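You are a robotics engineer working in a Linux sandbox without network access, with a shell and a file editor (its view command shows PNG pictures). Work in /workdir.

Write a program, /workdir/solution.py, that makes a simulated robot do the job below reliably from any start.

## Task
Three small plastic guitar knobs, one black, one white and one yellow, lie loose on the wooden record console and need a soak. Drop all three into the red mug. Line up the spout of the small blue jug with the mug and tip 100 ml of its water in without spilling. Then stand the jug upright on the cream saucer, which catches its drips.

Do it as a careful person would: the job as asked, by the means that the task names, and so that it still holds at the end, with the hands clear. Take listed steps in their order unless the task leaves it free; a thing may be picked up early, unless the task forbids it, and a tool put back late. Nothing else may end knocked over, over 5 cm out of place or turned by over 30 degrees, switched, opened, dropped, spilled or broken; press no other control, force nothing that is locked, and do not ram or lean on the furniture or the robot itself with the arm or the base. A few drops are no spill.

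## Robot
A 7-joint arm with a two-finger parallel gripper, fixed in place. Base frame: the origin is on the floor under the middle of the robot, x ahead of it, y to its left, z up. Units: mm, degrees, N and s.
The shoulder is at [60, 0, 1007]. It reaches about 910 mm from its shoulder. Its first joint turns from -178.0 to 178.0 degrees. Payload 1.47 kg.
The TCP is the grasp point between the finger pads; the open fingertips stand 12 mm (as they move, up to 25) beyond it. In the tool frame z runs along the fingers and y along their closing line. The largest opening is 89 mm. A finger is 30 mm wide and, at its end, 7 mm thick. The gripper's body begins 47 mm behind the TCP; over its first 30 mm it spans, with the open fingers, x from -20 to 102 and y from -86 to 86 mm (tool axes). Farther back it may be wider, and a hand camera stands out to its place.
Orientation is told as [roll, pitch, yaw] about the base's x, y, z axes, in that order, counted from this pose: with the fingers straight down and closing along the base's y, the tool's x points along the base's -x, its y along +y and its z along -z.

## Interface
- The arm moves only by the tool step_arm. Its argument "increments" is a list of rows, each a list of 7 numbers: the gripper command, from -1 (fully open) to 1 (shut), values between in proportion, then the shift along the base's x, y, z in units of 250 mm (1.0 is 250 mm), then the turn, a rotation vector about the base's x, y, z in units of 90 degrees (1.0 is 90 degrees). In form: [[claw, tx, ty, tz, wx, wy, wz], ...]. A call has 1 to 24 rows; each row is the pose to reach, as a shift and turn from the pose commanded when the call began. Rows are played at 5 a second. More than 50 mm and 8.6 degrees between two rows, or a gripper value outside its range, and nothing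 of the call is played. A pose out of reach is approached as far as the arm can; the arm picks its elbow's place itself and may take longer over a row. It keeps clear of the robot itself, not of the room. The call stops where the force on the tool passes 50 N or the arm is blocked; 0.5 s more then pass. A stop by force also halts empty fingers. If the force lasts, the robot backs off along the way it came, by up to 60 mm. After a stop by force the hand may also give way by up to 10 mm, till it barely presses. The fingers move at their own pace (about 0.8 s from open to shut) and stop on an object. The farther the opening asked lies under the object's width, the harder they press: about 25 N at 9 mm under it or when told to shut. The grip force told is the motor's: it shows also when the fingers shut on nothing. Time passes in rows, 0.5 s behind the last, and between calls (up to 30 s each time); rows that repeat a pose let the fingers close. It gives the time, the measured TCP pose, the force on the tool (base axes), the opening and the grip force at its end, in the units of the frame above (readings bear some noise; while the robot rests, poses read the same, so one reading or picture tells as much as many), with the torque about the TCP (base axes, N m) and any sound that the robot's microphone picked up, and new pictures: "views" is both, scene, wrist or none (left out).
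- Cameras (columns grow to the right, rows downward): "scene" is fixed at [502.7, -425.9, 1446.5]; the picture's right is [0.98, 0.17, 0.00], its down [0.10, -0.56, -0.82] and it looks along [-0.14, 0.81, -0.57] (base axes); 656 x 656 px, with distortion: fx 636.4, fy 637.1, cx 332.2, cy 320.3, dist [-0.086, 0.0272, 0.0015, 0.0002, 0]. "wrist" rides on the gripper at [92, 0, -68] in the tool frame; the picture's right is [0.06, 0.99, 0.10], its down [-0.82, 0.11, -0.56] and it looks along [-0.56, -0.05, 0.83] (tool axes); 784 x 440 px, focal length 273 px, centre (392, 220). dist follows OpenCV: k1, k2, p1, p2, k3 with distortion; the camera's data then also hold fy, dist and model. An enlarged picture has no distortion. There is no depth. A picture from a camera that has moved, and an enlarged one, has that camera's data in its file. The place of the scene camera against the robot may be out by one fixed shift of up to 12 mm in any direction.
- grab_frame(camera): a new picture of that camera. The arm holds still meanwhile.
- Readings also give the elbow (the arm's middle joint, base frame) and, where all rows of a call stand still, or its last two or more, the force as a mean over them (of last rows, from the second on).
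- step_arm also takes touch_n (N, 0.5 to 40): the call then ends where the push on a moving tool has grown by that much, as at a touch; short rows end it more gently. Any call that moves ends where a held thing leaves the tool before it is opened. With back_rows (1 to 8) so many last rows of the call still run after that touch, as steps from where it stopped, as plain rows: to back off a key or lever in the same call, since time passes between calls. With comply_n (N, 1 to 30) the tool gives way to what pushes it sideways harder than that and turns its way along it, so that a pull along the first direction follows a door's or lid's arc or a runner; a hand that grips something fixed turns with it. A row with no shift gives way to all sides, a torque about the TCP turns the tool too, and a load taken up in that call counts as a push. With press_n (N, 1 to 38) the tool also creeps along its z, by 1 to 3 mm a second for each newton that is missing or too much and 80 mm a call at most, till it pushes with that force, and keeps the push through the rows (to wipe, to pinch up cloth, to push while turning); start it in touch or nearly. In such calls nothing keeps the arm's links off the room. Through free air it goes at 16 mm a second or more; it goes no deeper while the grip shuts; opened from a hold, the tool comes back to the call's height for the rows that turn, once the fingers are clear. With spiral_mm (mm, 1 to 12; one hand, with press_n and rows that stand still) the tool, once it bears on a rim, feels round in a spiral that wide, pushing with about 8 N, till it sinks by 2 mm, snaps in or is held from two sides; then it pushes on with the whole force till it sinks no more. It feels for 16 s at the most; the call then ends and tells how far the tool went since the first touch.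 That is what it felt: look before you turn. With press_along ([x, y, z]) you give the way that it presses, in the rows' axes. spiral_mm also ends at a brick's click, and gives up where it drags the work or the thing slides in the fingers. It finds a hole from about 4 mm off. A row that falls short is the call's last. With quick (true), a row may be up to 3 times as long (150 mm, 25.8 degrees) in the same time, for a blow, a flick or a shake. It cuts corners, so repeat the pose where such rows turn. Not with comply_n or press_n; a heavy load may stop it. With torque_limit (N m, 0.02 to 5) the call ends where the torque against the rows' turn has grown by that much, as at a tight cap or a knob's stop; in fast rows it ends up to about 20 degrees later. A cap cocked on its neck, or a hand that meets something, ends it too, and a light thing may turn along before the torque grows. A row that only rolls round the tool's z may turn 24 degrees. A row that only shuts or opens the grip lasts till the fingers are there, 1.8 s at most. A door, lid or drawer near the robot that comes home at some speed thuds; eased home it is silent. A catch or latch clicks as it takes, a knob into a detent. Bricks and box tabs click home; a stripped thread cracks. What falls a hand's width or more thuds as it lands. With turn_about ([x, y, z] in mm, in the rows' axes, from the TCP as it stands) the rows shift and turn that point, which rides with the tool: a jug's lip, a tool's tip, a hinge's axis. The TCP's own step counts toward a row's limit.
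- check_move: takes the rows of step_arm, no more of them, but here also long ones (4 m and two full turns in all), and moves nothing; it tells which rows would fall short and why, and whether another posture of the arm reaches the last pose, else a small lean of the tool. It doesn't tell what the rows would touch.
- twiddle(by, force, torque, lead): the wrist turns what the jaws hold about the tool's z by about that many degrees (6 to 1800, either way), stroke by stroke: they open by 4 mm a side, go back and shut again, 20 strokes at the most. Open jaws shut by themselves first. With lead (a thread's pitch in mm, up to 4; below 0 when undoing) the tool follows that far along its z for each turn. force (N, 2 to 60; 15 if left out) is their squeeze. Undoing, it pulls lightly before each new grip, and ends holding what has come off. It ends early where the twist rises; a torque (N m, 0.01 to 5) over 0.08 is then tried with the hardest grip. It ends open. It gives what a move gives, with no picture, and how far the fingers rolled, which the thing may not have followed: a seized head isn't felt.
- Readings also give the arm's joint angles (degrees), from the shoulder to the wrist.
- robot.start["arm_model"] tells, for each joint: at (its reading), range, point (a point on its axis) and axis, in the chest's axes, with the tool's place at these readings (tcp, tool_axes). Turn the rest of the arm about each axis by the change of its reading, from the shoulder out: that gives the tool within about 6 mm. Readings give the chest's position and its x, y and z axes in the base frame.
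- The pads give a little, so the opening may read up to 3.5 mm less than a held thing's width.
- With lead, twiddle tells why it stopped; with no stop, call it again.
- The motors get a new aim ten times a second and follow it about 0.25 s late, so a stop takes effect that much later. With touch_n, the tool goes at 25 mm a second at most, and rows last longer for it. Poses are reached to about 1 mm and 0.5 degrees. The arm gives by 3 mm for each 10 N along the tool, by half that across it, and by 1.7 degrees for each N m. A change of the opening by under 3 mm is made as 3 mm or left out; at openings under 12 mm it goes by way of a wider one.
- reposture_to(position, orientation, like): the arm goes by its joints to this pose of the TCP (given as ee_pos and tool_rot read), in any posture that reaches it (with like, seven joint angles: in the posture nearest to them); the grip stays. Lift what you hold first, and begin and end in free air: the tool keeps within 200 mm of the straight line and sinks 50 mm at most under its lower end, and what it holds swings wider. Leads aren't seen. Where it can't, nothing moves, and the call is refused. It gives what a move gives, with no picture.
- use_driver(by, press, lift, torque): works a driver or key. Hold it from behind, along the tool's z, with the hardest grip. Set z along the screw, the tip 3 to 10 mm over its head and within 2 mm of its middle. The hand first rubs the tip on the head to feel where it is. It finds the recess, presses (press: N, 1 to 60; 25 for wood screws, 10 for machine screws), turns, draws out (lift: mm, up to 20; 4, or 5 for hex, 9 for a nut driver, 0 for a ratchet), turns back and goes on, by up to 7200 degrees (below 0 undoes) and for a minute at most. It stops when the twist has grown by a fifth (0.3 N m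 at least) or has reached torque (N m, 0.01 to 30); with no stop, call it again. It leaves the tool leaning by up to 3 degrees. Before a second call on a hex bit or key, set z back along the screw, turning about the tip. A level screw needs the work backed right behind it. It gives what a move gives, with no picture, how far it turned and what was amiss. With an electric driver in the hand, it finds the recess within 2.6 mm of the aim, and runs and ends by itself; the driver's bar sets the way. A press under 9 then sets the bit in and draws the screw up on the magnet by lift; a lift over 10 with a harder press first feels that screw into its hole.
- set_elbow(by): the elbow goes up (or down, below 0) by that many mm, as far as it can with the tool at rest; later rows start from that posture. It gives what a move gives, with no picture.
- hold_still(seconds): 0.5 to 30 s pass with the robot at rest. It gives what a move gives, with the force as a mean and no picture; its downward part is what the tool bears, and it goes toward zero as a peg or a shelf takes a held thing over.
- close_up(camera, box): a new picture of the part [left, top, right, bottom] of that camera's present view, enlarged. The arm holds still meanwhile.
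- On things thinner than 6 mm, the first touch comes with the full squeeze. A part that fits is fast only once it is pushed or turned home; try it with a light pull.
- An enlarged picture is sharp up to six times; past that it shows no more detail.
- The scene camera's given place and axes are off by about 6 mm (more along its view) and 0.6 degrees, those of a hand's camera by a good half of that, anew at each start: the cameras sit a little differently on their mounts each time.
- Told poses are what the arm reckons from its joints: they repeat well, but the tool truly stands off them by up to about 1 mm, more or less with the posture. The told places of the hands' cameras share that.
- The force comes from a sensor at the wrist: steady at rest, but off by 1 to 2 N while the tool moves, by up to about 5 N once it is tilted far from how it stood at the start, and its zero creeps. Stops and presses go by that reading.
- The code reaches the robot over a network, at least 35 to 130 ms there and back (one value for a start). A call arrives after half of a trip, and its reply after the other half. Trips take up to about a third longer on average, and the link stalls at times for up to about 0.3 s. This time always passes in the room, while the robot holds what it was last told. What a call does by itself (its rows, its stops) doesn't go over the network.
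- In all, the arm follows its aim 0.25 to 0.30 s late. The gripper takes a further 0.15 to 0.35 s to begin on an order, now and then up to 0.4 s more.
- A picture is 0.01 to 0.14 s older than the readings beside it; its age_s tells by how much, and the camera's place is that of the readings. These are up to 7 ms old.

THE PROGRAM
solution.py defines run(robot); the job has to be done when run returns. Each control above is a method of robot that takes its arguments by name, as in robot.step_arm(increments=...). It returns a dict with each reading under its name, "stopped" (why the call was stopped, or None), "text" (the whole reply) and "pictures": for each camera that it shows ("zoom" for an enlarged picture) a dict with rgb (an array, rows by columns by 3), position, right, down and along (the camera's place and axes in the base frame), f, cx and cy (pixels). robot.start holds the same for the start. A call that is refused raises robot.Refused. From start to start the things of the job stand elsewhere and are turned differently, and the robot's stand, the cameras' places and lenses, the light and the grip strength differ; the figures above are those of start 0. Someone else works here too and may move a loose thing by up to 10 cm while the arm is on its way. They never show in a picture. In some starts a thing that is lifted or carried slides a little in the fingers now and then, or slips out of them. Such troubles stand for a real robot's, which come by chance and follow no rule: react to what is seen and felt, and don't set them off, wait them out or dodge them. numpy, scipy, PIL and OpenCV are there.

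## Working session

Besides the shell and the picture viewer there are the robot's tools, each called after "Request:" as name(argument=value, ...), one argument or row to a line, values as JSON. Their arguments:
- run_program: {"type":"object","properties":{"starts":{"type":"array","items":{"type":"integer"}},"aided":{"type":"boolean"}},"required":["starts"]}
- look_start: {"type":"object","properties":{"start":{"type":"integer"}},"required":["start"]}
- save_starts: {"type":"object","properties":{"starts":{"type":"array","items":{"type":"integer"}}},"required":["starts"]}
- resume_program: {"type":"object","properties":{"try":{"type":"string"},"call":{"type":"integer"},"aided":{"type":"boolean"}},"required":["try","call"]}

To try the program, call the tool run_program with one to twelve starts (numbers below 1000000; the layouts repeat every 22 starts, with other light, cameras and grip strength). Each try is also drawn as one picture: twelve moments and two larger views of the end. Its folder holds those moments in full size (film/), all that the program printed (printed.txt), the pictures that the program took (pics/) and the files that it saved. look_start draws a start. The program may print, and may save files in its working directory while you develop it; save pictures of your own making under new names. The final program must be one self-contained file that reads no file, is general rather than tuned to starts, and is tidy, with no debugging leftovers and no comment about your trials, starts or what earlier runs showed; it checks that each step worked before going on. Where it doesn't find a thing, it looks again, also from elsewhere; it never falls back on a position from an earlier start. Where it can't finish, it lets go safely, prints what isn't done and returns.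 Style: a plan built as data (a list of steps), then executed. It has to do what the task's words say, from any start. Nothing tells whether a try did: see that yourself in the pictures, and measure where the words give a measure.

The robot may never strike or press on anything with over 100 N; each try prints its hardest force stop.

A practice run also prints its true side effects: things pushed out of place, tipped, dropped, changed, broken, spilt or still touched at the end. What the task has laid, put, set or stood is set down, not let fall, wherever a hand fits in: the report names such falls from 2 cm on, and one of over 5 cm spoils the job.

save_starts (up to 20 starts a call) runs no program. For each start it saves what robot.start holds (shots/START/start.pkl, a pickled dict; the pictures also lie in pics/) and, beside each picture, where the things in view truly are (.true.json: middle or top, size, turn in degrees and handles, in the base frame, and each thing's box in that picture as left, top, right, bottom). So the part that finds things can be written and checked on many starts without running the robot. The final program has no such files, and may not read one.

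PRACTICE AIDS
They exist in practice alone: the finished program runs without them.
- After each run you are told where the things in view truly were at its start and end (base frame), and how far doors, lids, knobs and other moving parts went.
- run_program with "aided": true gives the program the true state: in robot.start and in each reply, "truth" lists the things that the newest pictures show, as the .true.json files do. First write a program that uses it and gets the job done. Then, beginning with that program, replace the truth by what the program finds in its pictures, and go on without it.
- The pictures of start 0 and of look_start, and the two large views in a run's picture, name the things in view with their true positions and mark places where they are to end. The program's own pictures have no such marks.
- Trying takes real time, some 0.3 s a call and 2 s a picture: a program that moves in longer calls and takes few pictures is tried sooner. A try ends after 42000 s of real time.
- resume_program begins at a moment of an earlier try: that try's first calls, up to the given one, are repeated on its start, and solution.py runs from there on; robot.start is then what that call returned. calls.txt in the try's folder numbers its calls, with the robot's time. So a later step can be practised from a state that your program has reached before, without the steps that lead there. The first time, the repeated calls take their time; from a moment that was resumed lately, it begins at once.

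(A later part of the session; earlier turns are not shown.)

```bash
cd /workdir && cat src/30_room.py src/40_views.py
```

```text
# ---------------------------------------------------------------- clearance

# The fixed furniture as boxes (low corner, high corner) in the console's frame. Its origin lies on the
# console's top under the mixer's first fader; x points to the wall and y to the record washer.
FURNITURE = np.array([
    [(-37, -335, 0), (275, 42, 57)],          # mixer
    [(-14, -320, 0), (255, 14, 78)],          # its knobs and faders
    [(-60, -900, 0), (340, -345, 170)],       # turntable
    [(-45, 458, 0), (338, 835, 131)],         # record washer
    [(-10, 505, 0), (338, 835, 175)],         # its platter
    [(102, 464, 0), (318, 497, 187)],         # its suction arm
    [(-75, 620, 0), (338, 1400, 230)],        # its switches and bottle, and the tape recorder
    [(472, -2000, -800), (900, 2000, 2000)],  # wall
    [(250, -2000, 490), (900, 2000, 900)],    # shelf and what stands on it
], float)
FRONT_EDGE = -72.0
WORK_AREA = np.array([(FRONT_EDGE, 42.0), (472.0, 458.0)])

MAX_OPENING = 88.8
MUG_RADIUS, MUG_HEIGHT = 39.0, 95.0
SAUCER_RADIUS, SAUCER_HEIGHT = 74.5, 20.0
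KNOB_RADIUS, KNOB_HEIGHT = 12.5, 14.0

# Upright cylinders (x, radius, height) round each thing in its own frame. The frame's origin is the middle of
# the foot; x points to the jug's spout and to the mug's handle.
BULK = {"mug": [(0, MUG_RADIUS, MUG_HEIGHT), (48, 11, 88), (66, 12, 86)],
        "jug": [(0, 38, 100), (-46, 10, 94), (-66, 12, 90)],
        "saucer": [(0, SAUCER_RADIUS, SAUCER_HEIGHT)],
        "knob": [(0, KNOB_RADIUS, 5), (0, 8.5, KNOB_HEIGHT)]}

# Balls (x, y, z, radius): the hand's body and the wrist in the tool frame, and the jug in its own.
HAND_BALLS = [(0, -28, -66, 24), (0, 0, -66, 24), (0, 28, -66, 24), (0, -22, -98, 32), (0, 22, -98, 32),
              (0, -14, -132, 38), (0, 14, -132, 38), (0, -8, -165, 45), (0, 0, -205, 42), (0, 0, -250, 47),
              (-47, 0, -89, 20), (-47, 0, -109, 20), (52, 0, -113, 13), (74, 0, -100, 13)]
JUG_BALLS = np.array([(0, 0, 38, 38), (0, 0, 60, 34), (0, 0, 80, 32), (30, 0, 93, 8), (18, 0, 13, 14),
                      (-18, 0, 13, 14), (0, 18, 13, 14), (0, -18, 13, 14), (-55, 0, 42, 15)], float)


def fingertip_reach(opening):
    """How far the fingertips stand beyond the TCP: they swing forward as they close."""
    return np.sqrt(55.0 ** 2 - (opening / 2 - 8.9) ** 2) - 30.0


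def hand_balls(opening, mount):
    tip, inner = fingertip_reach(opening), opening / 2
    finger = [(x, inner + 3.5, tip - 4, 4.5) for x in (-11, 0, 11)]
    finger += [(x, inner + 7, tip - back, 9) for x in (-7, 7) for back in (17, 32)]
    finger += [(0, inner + 9, -20, 13), (0, inner + 23, -37, 14), (0, 44 + 0.37 * opening, -40 - 0.28 * opening, 12)]
    camera = [(*apply(mount, (0, 0, -16)), 23)]
    return np.vstack([finger, np.multiply(finger, (1, -1, 1, 1)), HAND_BALLS, camera])


def moved_balls(frame, balls):
    return np.column_stack([apply(frame, balls[:, :3]), balls[:, 3]])


class Room:
    """Tells how far the hand and the arm stay from the furniture, the loose things and the robot's column."""

    def __init__(self, kinematics, console, things):
        self.kinematics, self.console = kinematics, console
        self.into_console = np.linalg.inv(console)
        self.cylinders = [(*apply(self.into_console @ frame, (x, 0, height)), radius)
                          for kind, frame in things for x, radius, height in BULK[kind]]
        self.cylinders.append((*apply(self.into_console, kinematics.shoulder + 90 * UP), 95.0))

    def gap(self, centres, radii, top_counts=True):
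        local = (centres @ self.into_console[:3, :3].T + self.into_console[:3, 3]).astype(np.float32)
        x, y, z = (np.ascontiguousarray(local[..., i]) for i in range(3))
        squares = np.where(top_counts, np.maximum(z, 0) ** 2, np.float32(1e8))
        for low, high in FURNITURE.tolist():
            squares = np.minimum(squares, sum((v - np.clip(v, a, b)) ** 2 for v, a, b in zip((x, y, z), low, high)))
        for cx, cy, top, radius in np.array(self.cylinders).tolist():
            aside = np.maximum(np.sqrt((x - cx) ** 2 + (y - cy) ** 2) - radius, 0)
            squares = np.minimum(squares, aside ** 2 + np.maximum(z - top, 0) ** 2)
        return (np.sqrt(squares) - radii).min(-1)

    def hand_gap(self, tools, balls):
        """The fingers' small balls may come down to the console's top."""
        return self.gap(apply(tools, balls[:, :3]), balls[:, 3], balls[:, 3] > 10)

    def arm_gap(self, joints):
        return self.gap(self.kinematics.arm_balls(joints), ARM_RADII)


# ---------------------------------------------------------------- pictures

def ramp(values, zero, one):
    return np.clip((values - zero) / (one - zero), 0, 1)


# How much each pixel looks like a material, from the logarithms of red, green and blue.
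LOOKS = {
    "blue": lambda r, g, b: ramp(b - r, -0.05, 0.3),
    "red": lambda r, g, b: ramp(r - g, 1.0, 1.5),
    "wood": lambda r, g, b: ramp(r - g, 0.24, 0.44) * ramp(r - g, 1.4, 1.1) * ramp(g, 4.6, 4.2),
    "black": lambda r, g, b: ramp(r - g, 0.42, 0.2) * ramp(g, 4.5, 4.1) * ramp(b - r, 0.35, 0.2),
    "white": lambda r, g, b: ramp(g, 4.0, 4.8) * ramp(b - g, -0.95, -0.7) * ramp(b - r, 0.2, 0.05),
    "yellow": lambda r, g, b: ramp(g - b, 0.9, 1.5) * ramp(r - g, 0.75, 0.55) * ramp(g, 3.5, 4.0),
    "light": lambda r, g, b: np.exp(g) / 160,
}


class Camera:
    """Holds how a camera truly stands against its told place: a shift and a turn in its own axes."""

    def __init__(self, name, doubt_mm, doubt_degrees):
        self.name, self.error = name, np.zeros(6)
        self.doubt = np.repeat([doubt_mm, doubt_degrees], 3)


def small_move(values):
    return pose(values[:3]) @ turn(*values[3:])


class View:
    """One picture with its camera's data. The robot's own parts, given as balls, are masked out."""

    def __init__(self, data, camera, balls):
        self.camera = camera
        axes = np.stack([data["right"], data["down"], data["along"]], 1)
        self.told = pose(data["position"], Rotation.from_matrix(axes).as_matrix())
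        self.focal = np.array([data["f"], data.get("fy", data["f"])])
        self.middle = np.array([data["cx"], data["cy"]]) - 0.5
        self.distortion = data.get("dist")
        self.rgb = cv2.GaussianBlur(np.asarray(data["rgb"], np.float32), (0, 0), 0.8)
        self.size = np.array(self.rgb.shape[1::-1])
        self.maps = {"free": self.free_of(balls)}

    @property
    def frame(self):
        return self.told @ small_move(self.camera.error)

    @property
    def eye(self):
        return self.frame[:3, 3]

    def free_of(self, balls):
        pixels = np.stack(np.meshgrid(*(np.arange(1.5, n, 4) for n in self.size)), -1)
        rays = np.dstack([(pixels - self.middle) / self.focal, np.ones(pixels.shape[:2])])
        centres = apply(np.linalg.inv(self.frame), balls[:, :3])
        along = rays / length(rays)[..., None] @ centres.T
        hit = (along > 0) & (length(centres) ** 2 - along ** 2 < balls[:, 3] ** 2) & (length(centres) > balls[:, 3])
        return cv2.resize(np.float32(~hit.any(-1)), tuple(self.size))

    def project(self, points):
        local = (points - self.eye) @ self.frame[:3, :3]
        x, y = (local[..., i] / np.maximum(local[..., 2], 1.0) for i in (0, 1))
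        if self.distortion is not None:
            k1, k2, p1, p2, k3 = self.distortion
            x, y = np.clip(x, -2, 2), np.clip(y, -2, 2)
            r = np.minimum(x * x + y * y, 1.2)
            radial = 1 + r * (k1 + r * (k2 + r * k3))
            x, y = (x * radial + 2 * p1 * x * y + p2 * (r + 2 * x * x),
                    y * radial + 2 * p2 * x * y + p1 * (r + 2 * y * y))
        return np.stack([x, y], -1) * self.focal + self.middle

    def scale(self, points):
        """Pixels for each mm at these points."""
        return self.focal[0] / np.maximum((points - self.eye) @ self.frame[:3, 2], 1.0)

    def read(self, look, pixels):
        """A look at these pixels; 0 outside the picture."""
        if look not in self.maps:
            self.maps[look] = np.float32(LOOKS[look](*np.moveaxis(np.log(self.rgb + 4), 2, 0)))
        return ndimage.map_coordinates(self.maps[look], [pixels[..., 1], pixels[..., 0]], order=1)


def match(pattern, frames, views, hidden=None):
    """How well the views show a pattern, a list of (look, weight, points), at each of the frames."""
    score = np.zeros(len(frames))
    for look, weight, points in pattern:
        points = apply(frames, points)
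        total, seen = np.zeros((2,) + points.shape[:2])
        for view in views:
            pixels = view.project(points)
            free = view.read("free", pixels)
            if hidden:
                free = free * ~hidden(view.eye, points)
            total += free * (view.read(look, pixels) - 0.5)
            seen += free
        score += weight * 2 * (total / (seen + 0.3)).mean(1)
    return score


def grid(*spans):
    return np.array(list(itertools.product(*(np.atleast_1d(span) for span in spans))), float)


def frames_at(points, yaws=(0.0,)):
    frames = np.tile([turn(z=yaw) for yaw in yaws], (len(points), 1, 1))
    frames[:, :3, 3] = np.repeat(points, len(yaws), axis=0)
    return frames


def best_match(pattern, frames, views, hidden=None):
    score = match(pattern, frames, views, hidden)
    return frames[score.argmax()], score.max()


# ---------------------------------------------------------------- finding the console

USUAL_TABLE_HEIGHT = 760.0
MIXER_ROWS = -52.0 * np.arange(5)
CONSOLE_AREAS = [
    ("wood", 1.5, grid(np.linspace(-45, 440, 7), np.linspace(75, 420, 5), 0)),
    ("black", 1.0, grid([-15, 60, 120, 215, 262], [25, -25, -130, -235], 55)),
    ("black", 0.7, grid([-15, 70, 180, 300], [480, 520, 680], 130)),
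    ("wood", 0.5, grid([330, 430], [20, -60, -250], 0)),
]
CONSOLE_DETAILS = [
    ("red", 0.5, grid(240, MIXER_ROWS, 67)),
    ("blue", 0.5, grid(196, MIXER_ROWS, 67)),
    ("white", 0.3, grid([0, 152], MIXER_ROWS, 67)),
    ("black", 0.5, grid(np.linspace(-20, 260, 8), [30, 36], 55)),
    ("black", 0.5, grid(np.linspace(-25, 90, 6), [465, 471], 130)),
]
CONSOLE_FOUND = 2.2


def settle_console(console, views):
    """Moves the console's frame in ever finer steps to where it fits the views best."""
    pivot, score = pose((170, 0, 0)), 0.0
    for step in (12, 7, 4, 2):
        span = step * np.arange(-3, 4)
        trials = console @ pivot @ frames_at(grid(span, span, 0), span / 5) @ np.linalg.inv(pivot)
        console, score = best_match(CONSOLE_AREAS + CONSOLE_DETAILS, trials, views)
    return console, score


def find_console(views, shoulder):
    """The console's frame, tried for every way that the robot could stand before it, and its score."""
    stands = grid(np.arange(-560, -220, 35), np.arange(-200, 700, 35), -USUAL_TABLE_HEIGHT)
    frames = pose(shoulder * (1, 1, 0)) @ np.linalg.inv(frames_at(stands, np.arange(0, 360, 6)))
    best = np.argsort(-match(CONSOLE_AREAS, frames, views))[:10]
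    return max((settle_console(frame, views) for frame in frames[best]), key=lambda found: found[1])
```

```bash
cd /workdir && cat dev.py dev_common.py lib0.py mont.py && cat dev_feas2.py && ls runs shots | head -80 && nproc
```

```text
from dev_common import *
import sys,time,mont
for f in sorted(glob.glob('/workdir/src/*.py')): exec(compile(open(f).read(),f,'exec'))
np.set_printoptions(precision=1,suppress=True,linewidth=200)
F=frames()
def told_tool(st): return pose(st['ee_pos'],Rotation.from_euler('xyz',st['tool_rot'],degrees=True).as_matrix()@FINGERS_DOWN)
def truthposes(s):
    st,th=load(s if os.path.exists(f'/workdir/shots/{s}') else s%22); o,h=F[s%22]; con=pose(o)@turn(z=h); T={}; kn=[]
    for t in th:
        c=np.array(t['centre']); c[2]=o[2]
        if t['name']=='mug': T['mug']=pose(c-19*heading(t['yaw']))@turn(z=t['yaw'])
        if t['name']=='milk jug': T['jug']=pose(c-20*heading(t['yaw']))@turn(z=t['yaw']+180)
        if t['name']=='saucer': T['saucer']=pose(c)
        if t['name']=='guitar knob': kn.append(c)
    c=st['pictures']['wrist']
    mount=np.linalg.inv(told_tool(st))@pose(c['position'],np.stack([c['right'],c['down'],c['along']],1))
    return st,con,T,kn,mount
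def err(a,b):
    d=np.linalg.inv(b)@a; return np.r_[d[:3,3],azimuth(d[:3,0])]
import pickle, json, numpy as np, glob, os
def load(s):
    st=pickle.load(open(f'/workdir/shots/{s}/start.pkl','rb'))
    th={}
    things=[]
    for c in ('scene','wrist'):
        for t in json.load(open(f'/workdir/shots/{s}/pics/000_{c}.true.json'))['things']:
            k=(t['name'],tuple(t['centre']))
            if k not in th:
                th[k]=dict(t); things.append(th[k])
            if 'box' in t: th[k]['box_'+c]=t['box']
    return st,things
import cv2
def proj(c,P):
    d=np.asarray(P,float)-c['position']; z=d@c['along']; x=d@c['right']/z; y=d@c['down']/z
    if 'dist' in c:
        k1,k2,p1,p2,k3=c['dist']; r=x*x+y*y; k=1+k1*r+k2*r*r+k3*r**3
        x,y=x*k+2*p1*x*y+p2*(r+2*x*x),y*k+p1*(r+2*y*y)+2*p2*x*y
    return np.stack([c['cx']+c['f']*x,c['cy']+c.get('fy',c['f'])*y],-1)
def rect(c,o,ex,ey,xr,yr,s,grid=10):
    X,Y=np.meshgrid(np.arange(xr[0],xr[1],1/s),np.arange(yr[1],yr[0],-1/s))
    uv=proj(c,np.array(o)+X[...,None]*np.array(ex)+Y[...,None]*np.array(ey)).astype(np.float32)
    im=cv2.remap(np.ascontiguousarray(c['rgb'][:,:,::-1]),uv[...,0],uv[...,1],cv2.INTER_LINEAR)
    if grid:
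        ov=im.copy()
        for x in range(int(np.ceil(xr[0]/grid))*grid,xr[1],grid): cv2.line(ov,(int((x-xr[0])*s),0),(int((x-xr[0])*s),9999),(0,255,0)); cv2.putText(im,str(x),(int((x-xr[0])*s),10),0,.35,(255,255,255))
        for y in range(int(np.ceil(yr[0]/grid))*grid,yr[1],grid): cv2.line(ov,(0,int((yr[1]-y)*s)),(9999,int((yr[1]-y)*s)),(0,255,0)); cv2.putText(im,str(y),(0,int((yr[1]-y)*s)),0,.35,(255,255,255))
        im=cv2.addWeighted(im,.75,ov,.25,0)
    return im
def getpic(run,n):
    f=glob.glob(f'/workdir/runs/{run}*/pics/{n:03d}_*.png')[0]
    c={k:(np.array(v) if isinstance(v,list) else v) for k,v in json.load(open(f[:-3]+'json')).items()}
    c['rgb']=cv2.imread(f)[:,:,::-1].copy(); return c
def frames():
    "console frame (origin xyz, heading of v in deg) for each layout"
    if os.path.exists('/workdir/frames.pkl'): return pickle.load(open('/workdir/frames.pkl','rb'))
    P={}
    for s in range(40):
        st,th=load(s); d=P.setdefault(s%22,{})
        for t in th:
            if t['name'].startswith(('mixer','record washer')): d[t['name']]=np.array(t['centre'][:2])
            if t['name']=='mug': d['z']=t['foot_top_z'][0]
    d=P[0]; o=d['mixer phono fader']; ref={}
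    a=np.radians(41.4); v=np.array([np.cos(a),np.sin(a)]); u=np.array([-v[1],v[0]])
    for k,p in d.items():
        if k!='z': ref[k]=complex((p-o)@v,(p-o)@u)
    F={}
    for it in range(4):
        acc={}
        for s,d in P.items():
            ks=[k for k in d if k in ref]
            if len(ks)<(4 if it==0 else 2): continue
            A=np.array([ref[k] for k in ks]); B=np.array([complex(*d[k]) for k in ks])
            r=((B-B.mean())*np.conj(A-A.mean())).sum(); r/=abs(r); t=B.mean()-r*A.mean()
            F[s]=(np.array([t.real,t.imag,d['z']]),np.degrees(np.angle(r)))
            for k,p in d.items():
                if k!='z': acc.setdefault(k,[]).append((complex(*p)-t)/r)
        ref={k:np.mean(v) for k,v in acc.items()}
    print({k:(round(v.real),round(v.imag)) for k,v in ref.items()})
    pickle.dump(F,open('/workdir/frames.pkl','wb')); return F
import numpy as np, pickle, cv2, time
from scipy.spatial.transform import Rotation as Rot
R0=np.diag([-1.,1,-1])
def Rof(rpy): return Rot.from_euler('xyz',rpy,degrees=True).as_matrix()@R0
def rpy(R): return Rot.from_matrix(R@R0).as_euler('xyz',degrees=True)
def rot(axis,deg): 
    a=np.array(axis,float); return Rot.from_rotvec(a/np.linalg.norm(a)*np.radians(deg)).as_matrix()
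def dirv(d): return np.array([np.cos(np.radians(d)),np.sin(np.radians(d)),0])
def tool(cam_az,lean=0):
    "camera side toward azimuth; lean>0: back of the tool leans toward camera side"
    R=rot([0,0,1],cam_az-180)@R0
    return R@rot([0,1,0],-lean)
class A:
    def __init__(s,robot):
        s.r=robot; s.last=robot.start; s.g=-1; s.log=[]
        s.p=np.array(s.last['ee_pos']); s.R=Rof(s.last['tool_rot'])
    def sync(s):
        s.p=np.array(s.last['ee_pos']); s.R=Rof(s.last['tool_rot'])
    def go(s,p=None,R=None,g=None,mm=40,deg=8,about=None,**kw):
        p=s.p if p is None else np.array(p,float); R=s.R if R is None else R
        if g is not None: s.g=g
        p0,Ra=s.p,s.R
        w=Rot.from_matrix(R@Ra.T).as_rotvec()
        n=int(max(1,np.ceil(np.linalg.norm(p-p0)/mm),np.ceil(np.degrees(np.linalg.norm(w))/deg)))
        ab=np.zeros(3) if about is None else np.array(about)
        poses=[]
        for i in range(1,n+1):
            Ri=Rot.from_rotvec(w*i/n).as_matrix()@Ra
            c=(p0+Ra@ab)*(1-i/n)+(p+R@ab)*i/n
            poses.append((c-Ri@ab,Ri))
        for k in range(0,n,24):
            ch=poses[k:k+24]
            rows=[[s.g,*((q-s.p)/250),*(Rot.from_matrix(Q@s.R.T).as_rotvec()/(np.pi/2))] for q,Q in ch]
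            s.last=s.r.step_arm(increments=[[float(x) for x in r] for r in rows],**kw)
            s.p,s.R=ch[-1]
            e=np.linalg.norm(s.p-s.last['ee_pos'])
            if s.last['stopped'] or e>4:
                print('STOP',s.last['stopped'],e); s.sync(); break
        return s.last
    def grip(s,g):
        s.g=g; s.last=s.r.step_arm(increments=[[g,0,0,0,0,0,0]]*2); return s.last
    def repo(s,p,R,like=None):
        kw={} if like is None else dict(like=[float(x) for x in like])
        s.last=s.r.reposture_to(position=[float(x) for x in p],orientation=[float(x) for x in rpy(R)],**kw); s.sync(); return s.last
    def pic(s,cam,tag=''):
        r=s.r.grab_frame(camera=cam); s.log.append((tag,r)); return r
    def zoom(s,cam,P,half,tag='',c=None):
        if c is None:
            c=s.r.start['pictures'][cam]
            if cam=='wrist':
                Rs=Rof(s.r.start['tool_rot']); ps=np.array(s.r.start['ee_pos']); Rn=Rof(s.last['tool_rot']); M=Rn@Rs.T
                c=dict(c,position=M@(c['position']-ps)+s.last['ee_pos'],right=M@c['right'],down=M@c['down'],along=M@c['along'])
        d=np.array(P)-c['position']; z=d@c['along']
        u=c['cx']+c['f']*(d@c['right'])/z; v=c['cy']+c['f']*(d@c['down'])/z; h=half*c['f']/z
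        H,W=c['rgb'].shape[:2]
        box=[int(max(0,u-h)),int(max(0,v-h)),int(min(W,u+h)),int(min(H,v+h))]
        r=s.r.close_up(camera=cam,box=box); r['box']=box; s.log.append((tag,r)); return r
    def save(s): pickle.dump((s.r.start,s.log),open('log.pkl','wb'))
def truth(r,name):
    return [t for t in r['truth'] if t['name']==name]
def G(w): return float(np.clip(1-2*w/88.8,-1,1))
def brief(r): return (r['time_s'],r['ee_pos'],r['tool_rot'],r.get('mean force',r['contact_force']),r['ft_torque'],r['width'],r['gripper_force'])
class Kin:
    def __init__(s,st):
        m=st['arm_model']; C=np.array(st['chest axes']).T; o=np.array(st['chest position'])
        s.at=np.array(m['at']); s.lim=np.array(m['range'])
        s.pt=np.array(m['point'])@C.T+o; s.ax=np.array(m['axis'])@C.T; s.ax/=np.linalg.norm(s.ax,axis=1)[:,None]
        s.tcp=C@m['tcp']+o; s.R=C@np.array(m['tool_axes']).T
    def fk(s,q):
        Rs=Rot.from_rotvec(s.ax*np.radians(np.array(q)-s.at)[:,None]).as_matrix()
        R=np.eye(3); t=np.zeros(3); P=[];X=[]
        for i in range(7):
            P.append(R@s.pt[i]+t); X.append(R@s.ax[i]); R=R@Rs[i]; t=P[-1]-R@s.pt[i]
        return R@s.tcp+t,R@s.R,np.array(P),np.array(X)
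def wrap(a): return (a+180)%360-180
def azi(v): return np.degrees(np.arctan2(v[1],v[0]))
def travel(a,p,R,**kw):
    p=np.array(p,float); p0=a.p.copy(); S=np.array([60,0,0])
    b0,b1=azi(p0-S),azi(p-S)
    c0=b0+wrap(azi(a.R[:,0])-b0); c1=b1+wrap(azi(R[:,0])-b1)
    if abs(c1-c0)>150: a.go((p+p0)/2,tool((c0+c1)/2),**kw)
    return a.go(p,R,**kw)
def tb(r,n): return [(t['centre'],t['yaw'],t['tilt'],{k:v for k,v in t.items() if k not in('name','centre','size','yaw','tilt','foot_top_z','box')}) for t in truth(r,n)]
import sys,cv2,numpy as np
def mont(ims,out,cols=3,w=600,labels=None):
    T=[]
    for i,im in enumerate(ims):
        s=w/max(im.shape[:2]); im=cv2.resize(im,None,fx=s,fy=s,interpolation=cv2.INTER_AREA if s<1 else cv2.INTER_CUBIC)
        if labels: cv2.putText(im,labels[i],(4,16),0,0.5,(0,255,0),1)
        T.append(im)
    rows=[]
    for k in range(0,len(T),cols):
        r=T[k:k+cols]; h=max(i.shape[0] for i in r); R=np.zeros((h,w*cols,3),np.uint8)
        for j,i in enumerate(r): R[:i.shape[0],j*w:j*w+i.shape[1]]=i[:,:w]
        rows.append(R)
    cv2.imwrite(out,np.vstack(rows),[1,92])
if __name__=='__main__':
    fs=sys.argv[3:]
    mont([cv2.imread(f) for f in fs],'/workdir/v/m.jpg',int(sys.argv[1]),int(sys.argv[2]),[f.split('/')[-1][:-4] for f in fs])
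from dev_feas import *
for flip in (0,1):
  for s in (2,3,5,7,10,11,12,13,14,16,18,20,21):
    st,con,T,kn,mount=truthposes(s); k=Kinematics(st); out=[]
    for L in ((-5,0,5,10,15,20,25) if not flip else (-30,-20,-10,0,10,15,20,30)):
        grip=pose((np.interp(L,[-30,0,20,45,75],[-62,-61,-64,-67,-71]),0,np.interp(L,[-30,0,20,45,75],[88,76,78,79,69])))@(hand_turn(180,L) if flip else hand_turn(0,-L))
        hb=hand_balls(13,mount); both=np.vstack([hb,moved_balls(np.linalg.inv(grip),JUG_BALLS)])
        def count(paths,room,balls):
            ok=room.hand_gap(paths,balls).min(1)>6; paths=paths[ok]
            if not len(paths): return 0
            q,i=k.postures(paths[:,0],(0,-35,35,-70,70))
            if not len(q): return 0
            H,fine=k.trace(q,paths[i]); fine&=(k.slack(H).min(1)>2)&(room.arm_gap(H).min(1)>6)
            return len(set(i[fine]))
        g=T['jug']@grip
        a=count(np.array([[g,pose((0,0,40))@g,pose((0,0,100))@g]]),Room(k,con,[('mug',T['mug'])]),hb)
        room=Room(k,con,[('mug',T['mug']),('saucer',T['saucer'])])
        def pp(az,th,h): return pose(T['mug'][:3,3])@turn(z=az)@pose((-12,0,95+max(h,min(60,27/np.tan(np.radians(th))+14))))@turn(y=th)@pose((-38,0,-99))@grip
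        b=max(count(np.array([[pp(az,th,h) for th in range(35,86,5)] for az in range(0,360,10)]),room,both) for h in (0,36))
        c=count(np.array([[T['saucer']@turn(z=az)@pose((0,0,z))@grip for z in (40,25,5)] for az in range(0,360,10)]),Room(k,con,[('mug',T['mug'])]),hb)
        out.append(f'{L}:{a}/{b:2d}/{c:2d}')
    print(f'{s:2d}',*out)
runs:
003_start12
004_start12
005_start12
006_start12
007_start12
008_start7
009_start7
010_start7

shots:
0
1
10
11
12
13
14
15
16
17
18
19
2
20
21
22
23
24
25
26
27
28
29
3
30
31
32
33
34
35
36
37
38
39
4
5
6
7
8
9
2
```

```bash
cd /workdir && ls start0/pics runs/009_start7 runs/009_start7/pics runs/005_start12 runs/005_start12/pics | head -120; cat shots/3/pics/000_scene.true.json | head -c 2500; cat solution.py
```

```text
runs/005_start12:
calls.txt
film
film.png
log.pkl
pics
printed.txt
solution.py

runs/005_start12/pics:
000_scene.json
000_scene.png
000_wrist.json
000_wrist.png
005_wrist.json
005_wrist.png
011_zoom.json
011_zoom.png
012_zoom.json
012_zoom.png
017_zoom.json
017_zoom.png
029_zoom.json
029_zoom.png
044_zoom.json
044_zoom.png
053_zoom.json
053_zoom.png
057_wrist.json
057_wrist.png
061_wrist.json
061_wrist.png
062_zoom.json
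062_zoom.png
066_wrist.json
066_wrist.png

runs/009_start7:
calls.txt
film
film.png
log.pkl
pics
printed.txt
solution.py

runs/009_start7/pics:
000_scene.json
000_scene.png
000_wrist.json
000_wrist.png
007_wrist.json
007_wrist.png
008_zoom.json
008_zoom.png
012_wrist.json
012_wrist.png
015_wrist.json
015_wrist.png
044_wrist.json
044_wrist.png
045_zoom.json
045_zoom.png
057_wrist.json
057_wrist.png
058_zoom.json
058_zoom.png
067_wrist.json
067_wrist.png
068_zoom.json
068_zoom.png
081_wrist.json
081_wrist.png

start0/pics:
000_scene.json
000_scene.png
000_wrist.json
000_wrist.png
{"time_s": 0.0, "things": [{"name": "guitar knob", "centre": [434.0, 312.0, 759.0], "size": [26.0, 26.0, 14.0], "yaw": -163.0, "tilt": 0, "foot_top_z": [752.0, 766.0], "box": [314, 406, 333, 424]}, {"name": "mug", "centre": [569.0, 519.0, 800.0], "size": [116.0, 78.0, 95.0], "yaw": -130.0, "tilt": 0, "foot_top_z": [752.0, 847.0], "handles": [[535.0, 478.0, 808.0]], "box": [94, 325, 183, 414]}, {"name": "guitar knob", "centre": [506.0, 314.0, 759.0], "size": [26.0, 26.0, 14.0], "yaw": -162.0, "tilt": 0, "foot_top_z": [752.0, 766.0], "box": [292, 372, 310, 388]}, {"name": "guitar knob", "centre": [327.0, 392.0, 759.0], "size": [26.0, 26.0, 14.0], "yaw": 120.0, "tilt": 0, "foot_top_z": [752.0, 766.0], "box": [292, 485, 312, 502]}, {"name": "milk jug", "centre": [319.0, 281.0, 802.0], "size": [115.0, 75.0, 100.0], "yaw": -65.0, "tilt": 0, "foot_top_z": [752.0, 852.0], "handles": [[342.0, 232.0, 816.0]], "box": [348, 403, 418, 498]}, {"name": "saucer", "centre": [668.0, 356.0, 762.0], "size": [150.0, 148.0, 20.0], "yaw": -134.0, "tilt": 0, "foot_top_z": [752.0, 772.0], "box": [185, 283, 281, 346]}, {"name": "mixer phono fader", "centre": [512.0, 63.0, 815.0], "handles": [[512.0, 63.0, 817.0]], "moves":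 "slides", "axis": [0.79, 0.62, 0.0], "now": 0.0, "shut_open": [0.0, 70.0], "box": [444, 293, 459, 306]}, {"name": "mixer tape fader", "centre": [544.0, 22.0, 815.0], "handles": [[544.0, 22.0, 817.0]], "moves": "slides", "axis": [0.79, 0.62, 0.0], "now": 0.0, "shut_open": [0.0, 70.0], "box": [455, 274, 469, 287]}, {"name": "mixer synth fader", "centre": [576.0, -18.0, 815.0], "handles": [[576.0, -18.0, 817.0]], "moves": "slides", "axis": [0.79, 0.62, 0.0], "now": 0.0, "shut_open": [0.0, 70.0], "box": [466, 257, 479, 269]}, {"name": "mixer drums fader", "centre": [609.0, -59.0, 815.0], "handles": [[609.0, -59.0, 817.0]], "moves": "slides", "axis": [0.79, 0.62, 0.0], "now": 0.0, "shut_open": [0.0, 70.0], "box": [475, 240, 488, 252]}, {"name": "mixer phono mute button", "centre": [595.0, 135.0, 811.0], "handles": [[595.0, 135.0, 813.0]], "moves": "slides", "axis": [0.0, 0.0, -1.0], "now": -0.0, "shut_open": [0.0, 3.0], "box": [377, 278, 387, 288]}, {"name": "mixer tape mute button", "centre": [628.0, 94.0, 811.0], "handles": [[628.0, 94.0, 813.0]], "moves": "slides", "axis": [0.0, 0.0, -1.0], "now": -0.0, "shut_open": [0.0, 3.0], "box": [390, 261, 399, 270]}, {"name": "mixer mic fader", "centre": [641.0, -100.0, 815.0], "handles": [[641.0, -100.0, 817.0]], "moves": """"Drops three guitar knobs into the mug, pours 100 ml from the jug over them and stands the jug on the saucer.

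Lengths are in mm, angles in degrees and volumes in ml. A pose is a 4 x 4 matrix.
"""
import itertools

import cv2
import numpy as np
from scipy import ndimage
from scipy.optimize import least_squares
from scipy.spatial.transform import Rotation


# ---------------------------------------------------------------- geometry

UP = np.array([0.0, 0.0, 1.0])
FINGERS_DOWN = np.diag([-1.0, 1.0, -1.0])


class Trouble(Exception):
    """A step can't be finished."""


def wrap(degrees):
    return (degrees + 180.0) % 360.0 - 180.0


def azimuth(vector):
    return np.degrees(np.arctan2(vector[..., 1], vector[..., 0]))


def heading(degrees):
    angle = np.radians(degrees)
    return np.stack([np.cos(angle), np.sin(angle), 0.0 * angle], -1)


def length(vectors):
    return np.linalg.norm(vectors, axis=-1)


def pose(position=(0, 0, 0), axes=np.eye(3)):
    result = np.eye(4)
    result[:3, :3], result[:3, 3] = axes, position
    return result


def turn(x=0.0, y=0.0, z=0.0):
    return pose(axes=Rotation.from_rotvec([x, y, z], degrees=True).as_matrix())


def apply(poses, points):
    """Points (n, 3) or one point, given in the frame of each pose, in the outer frame."""
    points = np.asarray(points, float)
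    moved = np.atleast_2d(points) @ np.swapaxes(poses[..., :3, :3], -1, -2) + poses[..., None, :3, 3]
    return moved[..., 0, :] if points.ndim == 1 else moved


def angle_between(first, second):
    trace = (first[..., :3, :3] * second[..., :3, :3]).sum((-1, -2))
    return np.degrees(np.arccos(np.clip((trace - 1) / 2, -1, 1)))


def hand_turn(camera_side, pitch=0.0, roll=0.0):
    """Fingers down with the camera toward an azimuth; a pitch over 0 leans the hand that way."""
    return turn(z=camera_side - 180) @ pose(axes=FINGERS_DOWN) @ turn(x=roll, y=-pitch)


def blend(first, second, count):
    """Poses at even steps from just after the first to the second."""
    share = np.arange(1, count + 1)[:, None] / count
    twist = Rotation.from_matrix(second[:3, :3] @ first[:3, :3].T).as_rotvec()
    result = np.tile(np.eye(4), (count, 1, 1))
    result[:, :3, :3] = Rotation.from_rotvec(share * twist).as_matrix() @ first[:3, :3]
    result[:, :3, 3] = first[:3, 3] + share * (second[:3, 3] - first[:3, 3])
    return result


def densify(poses, mm, degrees):
    """The way from the first pose through the others, in steps no larger than given."""
    legs = []
    for first, second in zip(poses[:-1], poses[1:]):
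        steps = max(length(second[:3, 3] - first[:3, 3]) / mm, angle_between(first, second) / degrees)
        legs.append(blend(first, second, max(1, int(np.ceil(steps - 1e-3)))))
    return np.concatenate(legs)


def circle(radius, height, count=72):
    return radius * heading(np.arange(count) * 360.0 / count) + height * UP


# ---------------------------------------------------------------- the arm's model

class Kinematics:
    """Forward and inverse kinematics, for many postures at once."""

    def __init__(self, start):
        model = start["arm_model"]
        chest = pose(start["chest position"], np.transpose(start["chest axes"]))
        self.zero = np.array(model["at"])
        self.low, self.high = np.transpose(model["range"])
        self.points = apply(chest, model["point"])
        axes = np.array(model["axis"]) @ chest[:3, :3].T
        self.axes = axes / length(axes)[:, None]
        self.skews = np.array([np.cross(np.eye(3), axis) for axis in self.axes])
        tool = chest @ pose(model["tcp"], np.transpose(model["tool_axes"]))
        self.tool = pose(tool[:3, 3], Rotation.from_matrix(tool[:3, :3]).as_matrix())
        self.shoulder = self.points[0]

    def forward(self, joints):
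        """The tool's poses, and a point and the axis of each joint."""
        angles = np.radians(joints - self.zero)[..., None, None]
        spins = np.eye(3) + np.sin(angles) * self.skews + (1 - np.cos(angles)) * (self.skews @ self.skews)
        links = np.diff(np.vstack([self.points, self.tool[:3, 3]]), axis=0)
        points, axes = np.empty((2,) + joints.shape + (3,))
        spin, point = np.eye(3), self.shoulder
        for i in range(7):
            points[..., i, :], axes[..., i, :] = point, spin @ self.axes[i]
            spin = spin @ spins[..., i, :, :]
            point = point + spin @ links[i]
        tools = np.tile(np.eye(4), joints.shape[:-1] + (1, 1))
        tools[..., :3, :3], tools[..., :3, 3] = spin @ self.tool[:3, :3], point
        return tools, points, axes

    def solve(self, joints, goals, rounds):
        """Reaches each goal with the least joint motion, as the arm itself does."""
        for step in range(rounds + 1):
            tools, points, axes = self.forward(joints)
            shift = (goals[..., :3, 3] - tools[:, :3, 3]) / 400
            twist = Rotation.from_matrix(goals[..., :3, :3] @ tools[:, :3, :3].swapaxes(1, 2)).as_rotvec()
            error = np.hstack([shift, twist])
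            if step == rounds:
                return joints, length(error) < 0.005
            rates = np.concatenate([np.cross(axes, tools[:, None, :3, 3] - points) / 400, axes], 2)
            damping = (1e-4 + 0.05 * length(error) ** 2)[:, None, None] * np.eye(6)
            change = rates @ np.linalg.solve(rates.swapaxes(1, 2) @ rates + damping, error[..., None])
            joints = np.clip(joints + np.clip(np.degrees(change[..., 0]), -25, 25), self.low, self.high)

    def postures(self, goals, swivels=(0, -35, 35)):
        """Elbow-up postures that reach the goals, and the index of the goal of each."""
        index = np.repeat(np.arange(len(goals)), len(swivels))
        swivel = np.tile(swivels, len(goals))
        goals = goals[index]
        facing = azimuth(apply(goals, (0, 0, -200)) - self.shoulder)
        joints = np.tile([0.0, 5.0, 0.0, 110.0, 0.0, 65.0, 0.0], (len(goals), 1))
        joints[:, 0], joints[:, 2] = facing - swivel, swivel
        joints[:, 6] = np.clip(wrap(facing - azimuth(goals[:, :3, 1]) - 90), -150, 150)
        joints, reached = self.solve(joints, goals, 16)
        return joints[reached], index[reached]

    def trace(self, joints, paths):
        """The postures along each path (paths, steps, 4, 4), and which paths stay in reach."""
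        joints = np.broadcast_to(joints, (len(paths), 7))
        history, fine = [], np.ones(len(paths), bool)
        for step in range(paths.shape[1]):
            joints, reached = self.solve(joints, paths[:, step], 3)
            history.append(joints)
            fine &= reached
        return np.stack(history, 1), fine

    def slack(self, joints):
        """Degrees left to the nearest joint limit, stretched or folded elbow, or straight wrist."""
        to_limit = np.minimum(joints - self.low, self.high - joints).min(-1)
        return np.minimum.reduce([to_limit, joints[..., 3] - 36, 170 - joints[..., 3], joints[..., 5] - 4])
import numpy as np, pickle, cv2, time
from scipy.spatial.transform import Rotation as Rot
R0=np.diag([-1.,1,-1])
def Rof(rpy): return Rot.from_euler('xyz',rpy,degrees=True).as_matrix()@R0
def rpy(R): return Rot.from_matrix(R@R0).as_euler('xyz',degrees=True)
def rot(axis,deg): 
    a=np.array(axis,float); return Rot.from_rotvec(a/np.linalg.norm(a)*np.radians(deg)).as_matrix()
def dirv(d): return np.array([np.cos(np.radians(d)),np.sin(np.radians(d)),0])
def tool(cam_az,lean=0):
    "camera side toward azimuth; lean>0: back of the tool leans toward camera side"
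    R=rot([0,0,1],cam_az-180)@R0
    return R@rot([0,1,0],-lean)
class A:
    def __init__(s,robot):
        s.r=robot; s.last=robot.start; s.g=-1; s.log=[]
        s.p=np.array(s.last['ee_pos']); s.R=Rof(s.last['tool_rot'])
    def sync(s):
        s.p=np.array(s.last['ee_pos']); s.R=Rof(s.last['tool_rot'])
    def go(s,p=None,R=None,g=None,mm=40,deg=8,about=None,**kw):
        p=s.p if p is None else np.array(p,float); R=s.R if R is None else R
        if g is not None: s.g=g
        p0,Ra=s.p,s.R
        w=Rot.from_matrix(R@Ra.T).as_rotvec()
        n=int(max(1,np.ceil(np.linalg.norm(p-p0)/mm),np.ceil(np.degrees(np.linalg.norm(w))/deg)))
        ab=np.zeros(3) if about is None else np.array(about)
        poses=[]
        for i in range(1,n+1):
            Ri=Rot.from_rotvec(w*i/n).as_matrix()@Ra
            c=(p0+Ra@ab)*(1-i/n)+(p+R@ab)*i/n
            poses.append((c-Ri@ab,Ri))
        for k in range(0,n,24):
            ch=poses[k:k+24]
            rows=[[s.g,*((q-s.p)/250),*(Rot.from_matrix(Q@s.R.T).as_rotvec()/(np.pi/2))] for q,Q in ch]
            s.last=s.r.step_arm(increments=[[float(x) for x in r] for r in rows],**kw)
            s.p,s.R=ch[-1]
            e=np.linalg.norm(s.p-s.last['ee_pos'])
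            if s.last['stopped'] or e>4:
                print('STOP',s.last['stopped'],e); s.sync(); break
        return s.last
    def grip(s,g):
        s.g=g; s.last=s.r.step_arm(increments=[[g,0,0,0,0,0,0]]*2); return s.last
    def repo(s,p,R,like=None):
        kw={} if like is None else dict(like=[float(x) for x in like])
        s.last=s.r.reposture_to(position=[float(x) for x in p],orientation=[float(x) for x in rpy(R)],**kw); s.sync(); return s.last
    def pic(s,cam,tag=''):
        r=s.r.grab_frame(camera=cam); s.log.append((tag,r)); return r
    def zoom(s,cam,P,half,tag='',c=None):
        if c is None:
            c=s.r.start['pictures'][cam]
            if cam=='wrist':
                Rs=Rof(s.r.start['tool_rot']); ps=np.array(s.r.start['ee_pos']); Rn=Rof(s.last['tool_rot']); M=Rn@Rs.T
                c=dict(c,position=M@(c['position']-ps)+s.last['ee_pos'],right=M@c['right'],down=M@c['down'],along=M@c['along'])
        d=np.array(P)-c['position']; z=d@c['along']
        u=c['cx']+c['f']*(d@c['right'])/z; v=c['cy']+c['f']*(d@c['down'])/z; h=half*c['f']/z
        H,W=c['rgb'].shape[:2]
        box=[int(max(0,u-h)),int(max(0,v-h)),int(min(W,u+h)),int(min(H,v+h))]
        r=s.r.close_up(camera=cam,box=box); r['box']=box; s.log.append((tag,r)); return r
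    def save(s): pickle.dump((s.r.start,s.log),open('log.pkl','wb'))
def truth(r,name):
    return [t for t in r['truth'] if t['name']==name]
def G(w): return float(np.clip(1-2*w/88.8,-1,1))
def brief(r): return (r['time_s'],r['ee_pos'],r['tool_rot'],r.get('mean force',r['contact_force']),r['ft_torque'],r['width'],r['gripper_force'])
class Kin:
    def __init__(s,st):
        m=st['arm_model']; C=np.array(st['chest axes']).T; o=np.array(st['chest position'])
        s.at=np.array(m['at']); s.lim=np.array(m['range'])
        s.pt=np.array(m['point'])@C.T+o; s.ax=np.array(m['axis'])@C.T; s.ax/=np.linalg.norm(s.ax,axis=1)[:,None]
        s.tcp=C@m['tcp']+o; s.R=C@np.array(m['tool_axes']).T
    def fk(s,q):
        Rs=Rot.from_rotvec(s.ax*np.radians(np.array(q)-s.at)[:,None]).as_matrix()
        R=np.eye(3); t=np.zeros(3); P=[];X=[]
        for i in range(7):
            P.append(R@s.pt[i]+t); X.append(R@s.ax[i]); R=R@Rs[i]; t=P[-1]-R@s.pt[i]
        return R@s.tcp+t,R@s.R,np.array(P),np.array(X)
def wrap(a): return (a+180)%360-180
def azi(v): return np.degrees(np.arctan2(v[1],v[0]))
def travel(a,p,R,**kw):
    p=np.array(p,float); p0=a.p.copy(); S=np.array([60,0,0])
    b0,b1=azi(p0-S),azi(p-S)
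    c0=b0+wrap(azi(a.R[:,0])-b0); c1=b1+wrap(azi(R[:,0])-b1)
    if abs(c1-c0)>150: a.go((p+p0)/2,tool((c0+c1)/2),**kw)
    return a.go(p,R,**kw)
def tb(r,n): return [(t['centre'],t['yaw'],t['tilt'],{k:v for k,v in t.items() if k not in('name','centre','size','yaw','tilt','foot_top_z','box')}) for t in truth(r,n)]
def run(robot):
    a=A(robot); k=Kinematics(robot.start)
    c=robot.start['pictures']['scene']
    try:
        P=np.array([400,350,1130.]); d=P-c['position']; d/=length(d)
        s=np.cross(UP,d); s/=length(s); z=np.cross(s,d)
        for x,w in ((s,16),(d,16),(d,42),(-s,89),(-d,89)):
            R=np.stack([x,np.cross(z,x),z],1); T=pose(P+z*130,R)
            q,i=k.postures(T[None]); print(q.round())
            q=q[np.argmax(k.slack(q))]
            a.grip(G(w)); t=a.last['time_s']; r=a.repo(T[:3,3],R,like=q); print(q.round(1),r['joint angles'],r['time_s']-t)
            r2=a.zoom('scene',P,200); a.log[-1]=(r,r2)
        for p in ([450,300,860],[-250,480,860]):
            T=pose(p)@hand_turn(azimuth(np.array(p)-[60,0,0])); q,i=k.postures(T[None]); q=q[0]
        T=pose([86,620,860])@hand_turn(90); q,i=k.postures(T[None])
        try: r=a.repo(T[:3,3],T[:3,:3],like=q[0]); print(r['text'])
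        except robot.Refused as e: print('refused',e)
    finally: a.save()
```

View /workdir/start0/pics/000_scene.png

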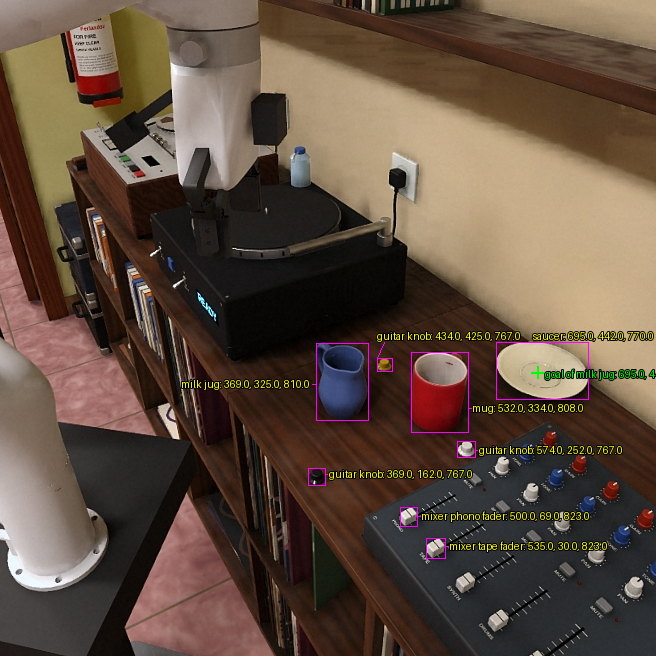

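```bash
cd /workdir && python3 mont.py 3 600 runs/009_start7/pics/0{07,08,12,15,44,45,57,58,67,68,81}_*.png && cat runs/009_start7/printed.txt | head -60 && sed -n '/^def run/,$p' runs/009_start7/solution.py
```

```text
[98.3, -74.1, -75.5, 145.7, -39.4, 48.7, -44.5]
(7.2, [387.7, 230.2, 840.3], [-0.1, 45.1, -83.0], [0.27, -0.52, 0.48], [0.0, 0.03, 0.03], 40.0, 0.0)
(8.8, [387.7, 230.2, 840.2], [0.0, 45.1, -82.9], [0.19, -0.53, 0.49], [0.02, -0.06, 0.02], 12.4, 23.3)
[([382.0, 277.0, 810.0], -83.0, 0, {'handles': [[389.0, 224.0, 824.0]]})]
(13.8, [387.5, 229.7, 970.2], [-0.1, 44.9, -83.0], [0.38, -0.37, -3.47], [-0.23, 0.01, 0.05], 12.4, 23.1)
[([382.0, 277.0, 940.0], -83.0, 0, {'handles': [[388.0, 224.0, 954.0]]})]
[([382.0, 277.0, 940.0], -83.0, 0, {'handles': [[388.0, 224.0, 954.0]]})]
0 (38.9, [328.0, 427.0, 951.4], [0.1, 45.1, -80.1], [0.18, -0.18, -3.31], [-0.23, -0.02, 0.01], 12.4, 23.1)
10 [0.0, -0.6, -3.5] -3.59 [0.25, -0.2, -3.61] 12.4
20 [-0.3, -0.5, -3.7] -3.51 [0.06, -0.59, -3.51] 12.4
30 [-0.1, 0.0, -3.2] -3.39 [-0.2, -0.13, -3.38] 12.4
35 [-0.1, 0.0, -3.8] -3.76 [0.0, -0.03, -3.78] 12.4
40 [-0.1, 0.2, -3.4] -3.48 [0.0, 0.17, -3.5] 12.4
44 [0.2, 0.3, -3.8] -3.75 [-0.04, 0.35, -3.74] 12.4
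[([323.0, 457.0, 912.0], -80.0, 48, {'handles': [[327.0, 432.0, 961.0]]})]
48 [-0.2, 0.2, -3.8] -3.5 [0.37, 0.06, -3.53] 12.4
STOP None 6.215228303558616
52 [-0.1, -0.1, -3.9] -3.86 [-0.12, -0.11, -3.87] 12.4
STOP None 11.58812757210027
56 [-0.1, 0.2, -4.1] -4.07 [-0.09, 0.11, -4.05] 12.4
STOP None 18.223572151685214
[([329.0, 456.0, 916.0], -81.0, 48, {'handles': [[332.0, 430.0, 965.0]]})]
60 [0.1, 0.3, -3.9] -3.95 [0.07, 0.24, -3.96] 12.4
STOP None 17.996977116099888
64 [0.3, 0.1, -4.0] -3.59 [0.06, 0.39, -3.6] 12.4
STOP None 18.382928722274585
[([332.0, 455.0, 918.0], -83.0, 48, {'handles': [[335.0, 430.0, 967.0]]})]
68 [-0.3, 0.4, -3.9] -3.87 [-0.29, 0.43, -3.86] 12.4
STOP None 21.00256804347468
STOP None 11.663868588991292
0 (112.7, [328.3, 426.8, 951.1], [-0.6, 44.7, -80.6], [-0.2, 0.0, -3.55], [-0.22, -0.06, -0.02], 12.4, 23.5)
[([320.0, 474.0, 921.0], -80.0, 1, {'handles': [[329.0, 421.0, 935.0]]})]
def run(robot):
    a=A(robot)
    try:
        jug=truth(robot.start,'milk jug')[0]; mug=truth(robot.start,'mug')[0]
        J=np.array(jug['centre'])-20*dirv(jug['yaw']); M=np.array(mug['centre'])-19*dirv(mug['yaw']); z0=mug['foot_top_z'][0]
        J[2]=z0; M[2]=z0+95
        az=jug['yaw']+180; L=-45
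        R=tool(az,L); g=np.array([-67,0,80.])
        p=J+rot([0,0,1],az)@g
        r=a.repo(p+[0,0,120],R,like=[30,-20,0,130,0,70,0]); print(r['joint angles'])
        a.go(p-R[:,2]*50,g=G(40)); a.go(p,mm=10); print(brief(robot.hold_still(seconds=1)))
        print(brief(a.grip(1))); a.pic('wrist'); r=a.zoom('scene',J+[0,0,80],110); print(tb(r,'milk jug'))
        a.go(p+[0,0,130],mm=10); print(brief(robot.hold_still(seconds=1))); r=a.pic('wrist'); print(tb(r,'milk jug'))
        robot.hold_still(seconds=20); r=a.pic('wrist'); print(tb(r,'milk jug'))
        lip=R.T@rot([0,0,1],az)@(np.array([38,0,99])-g)
        az=100
        def pose(th):
            R=tool(az,L+th); h=min(115,36/np.tan(np.radians(max(th,1)))+15)
            return M-dirv(az)*8+[0,0,h]-R@lip,R
        travel(a,*pose(0),mm=20)
        print(0,brief(robot.hold_still(seconds=1)))
        for th in (10,20,30,35,40,44,48,52,56,60,64,68):
            r=a.go(*pose(th),deg=2 if th<40 else 0.5,about=lip); f=r['contact_force']
            if 'sound' in r['text']: print(r['text'])
            if th in (48,60,68): a.pic('wrist'); print(tb(a.zoom('scene',M+[0,0,10],100),'milk jug'))
            r=robot.hold_still(seconds=0.5); f1=r['mean force'][2]
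            r=robot.hold_still(seconds=2)
            print(th,f,f1,r['mean force'],r['width'])
        for th in (60,50,40,30,20,10,0): a.go(*pose(th),deg=3,about=lip)
        print(0,brief(robot.hold_still(seconds=1)));  r=a.pic('wrist'); print(tb(r,'milk jug'))
    finally: a.save()
```

View /workdir/v/m.jpg

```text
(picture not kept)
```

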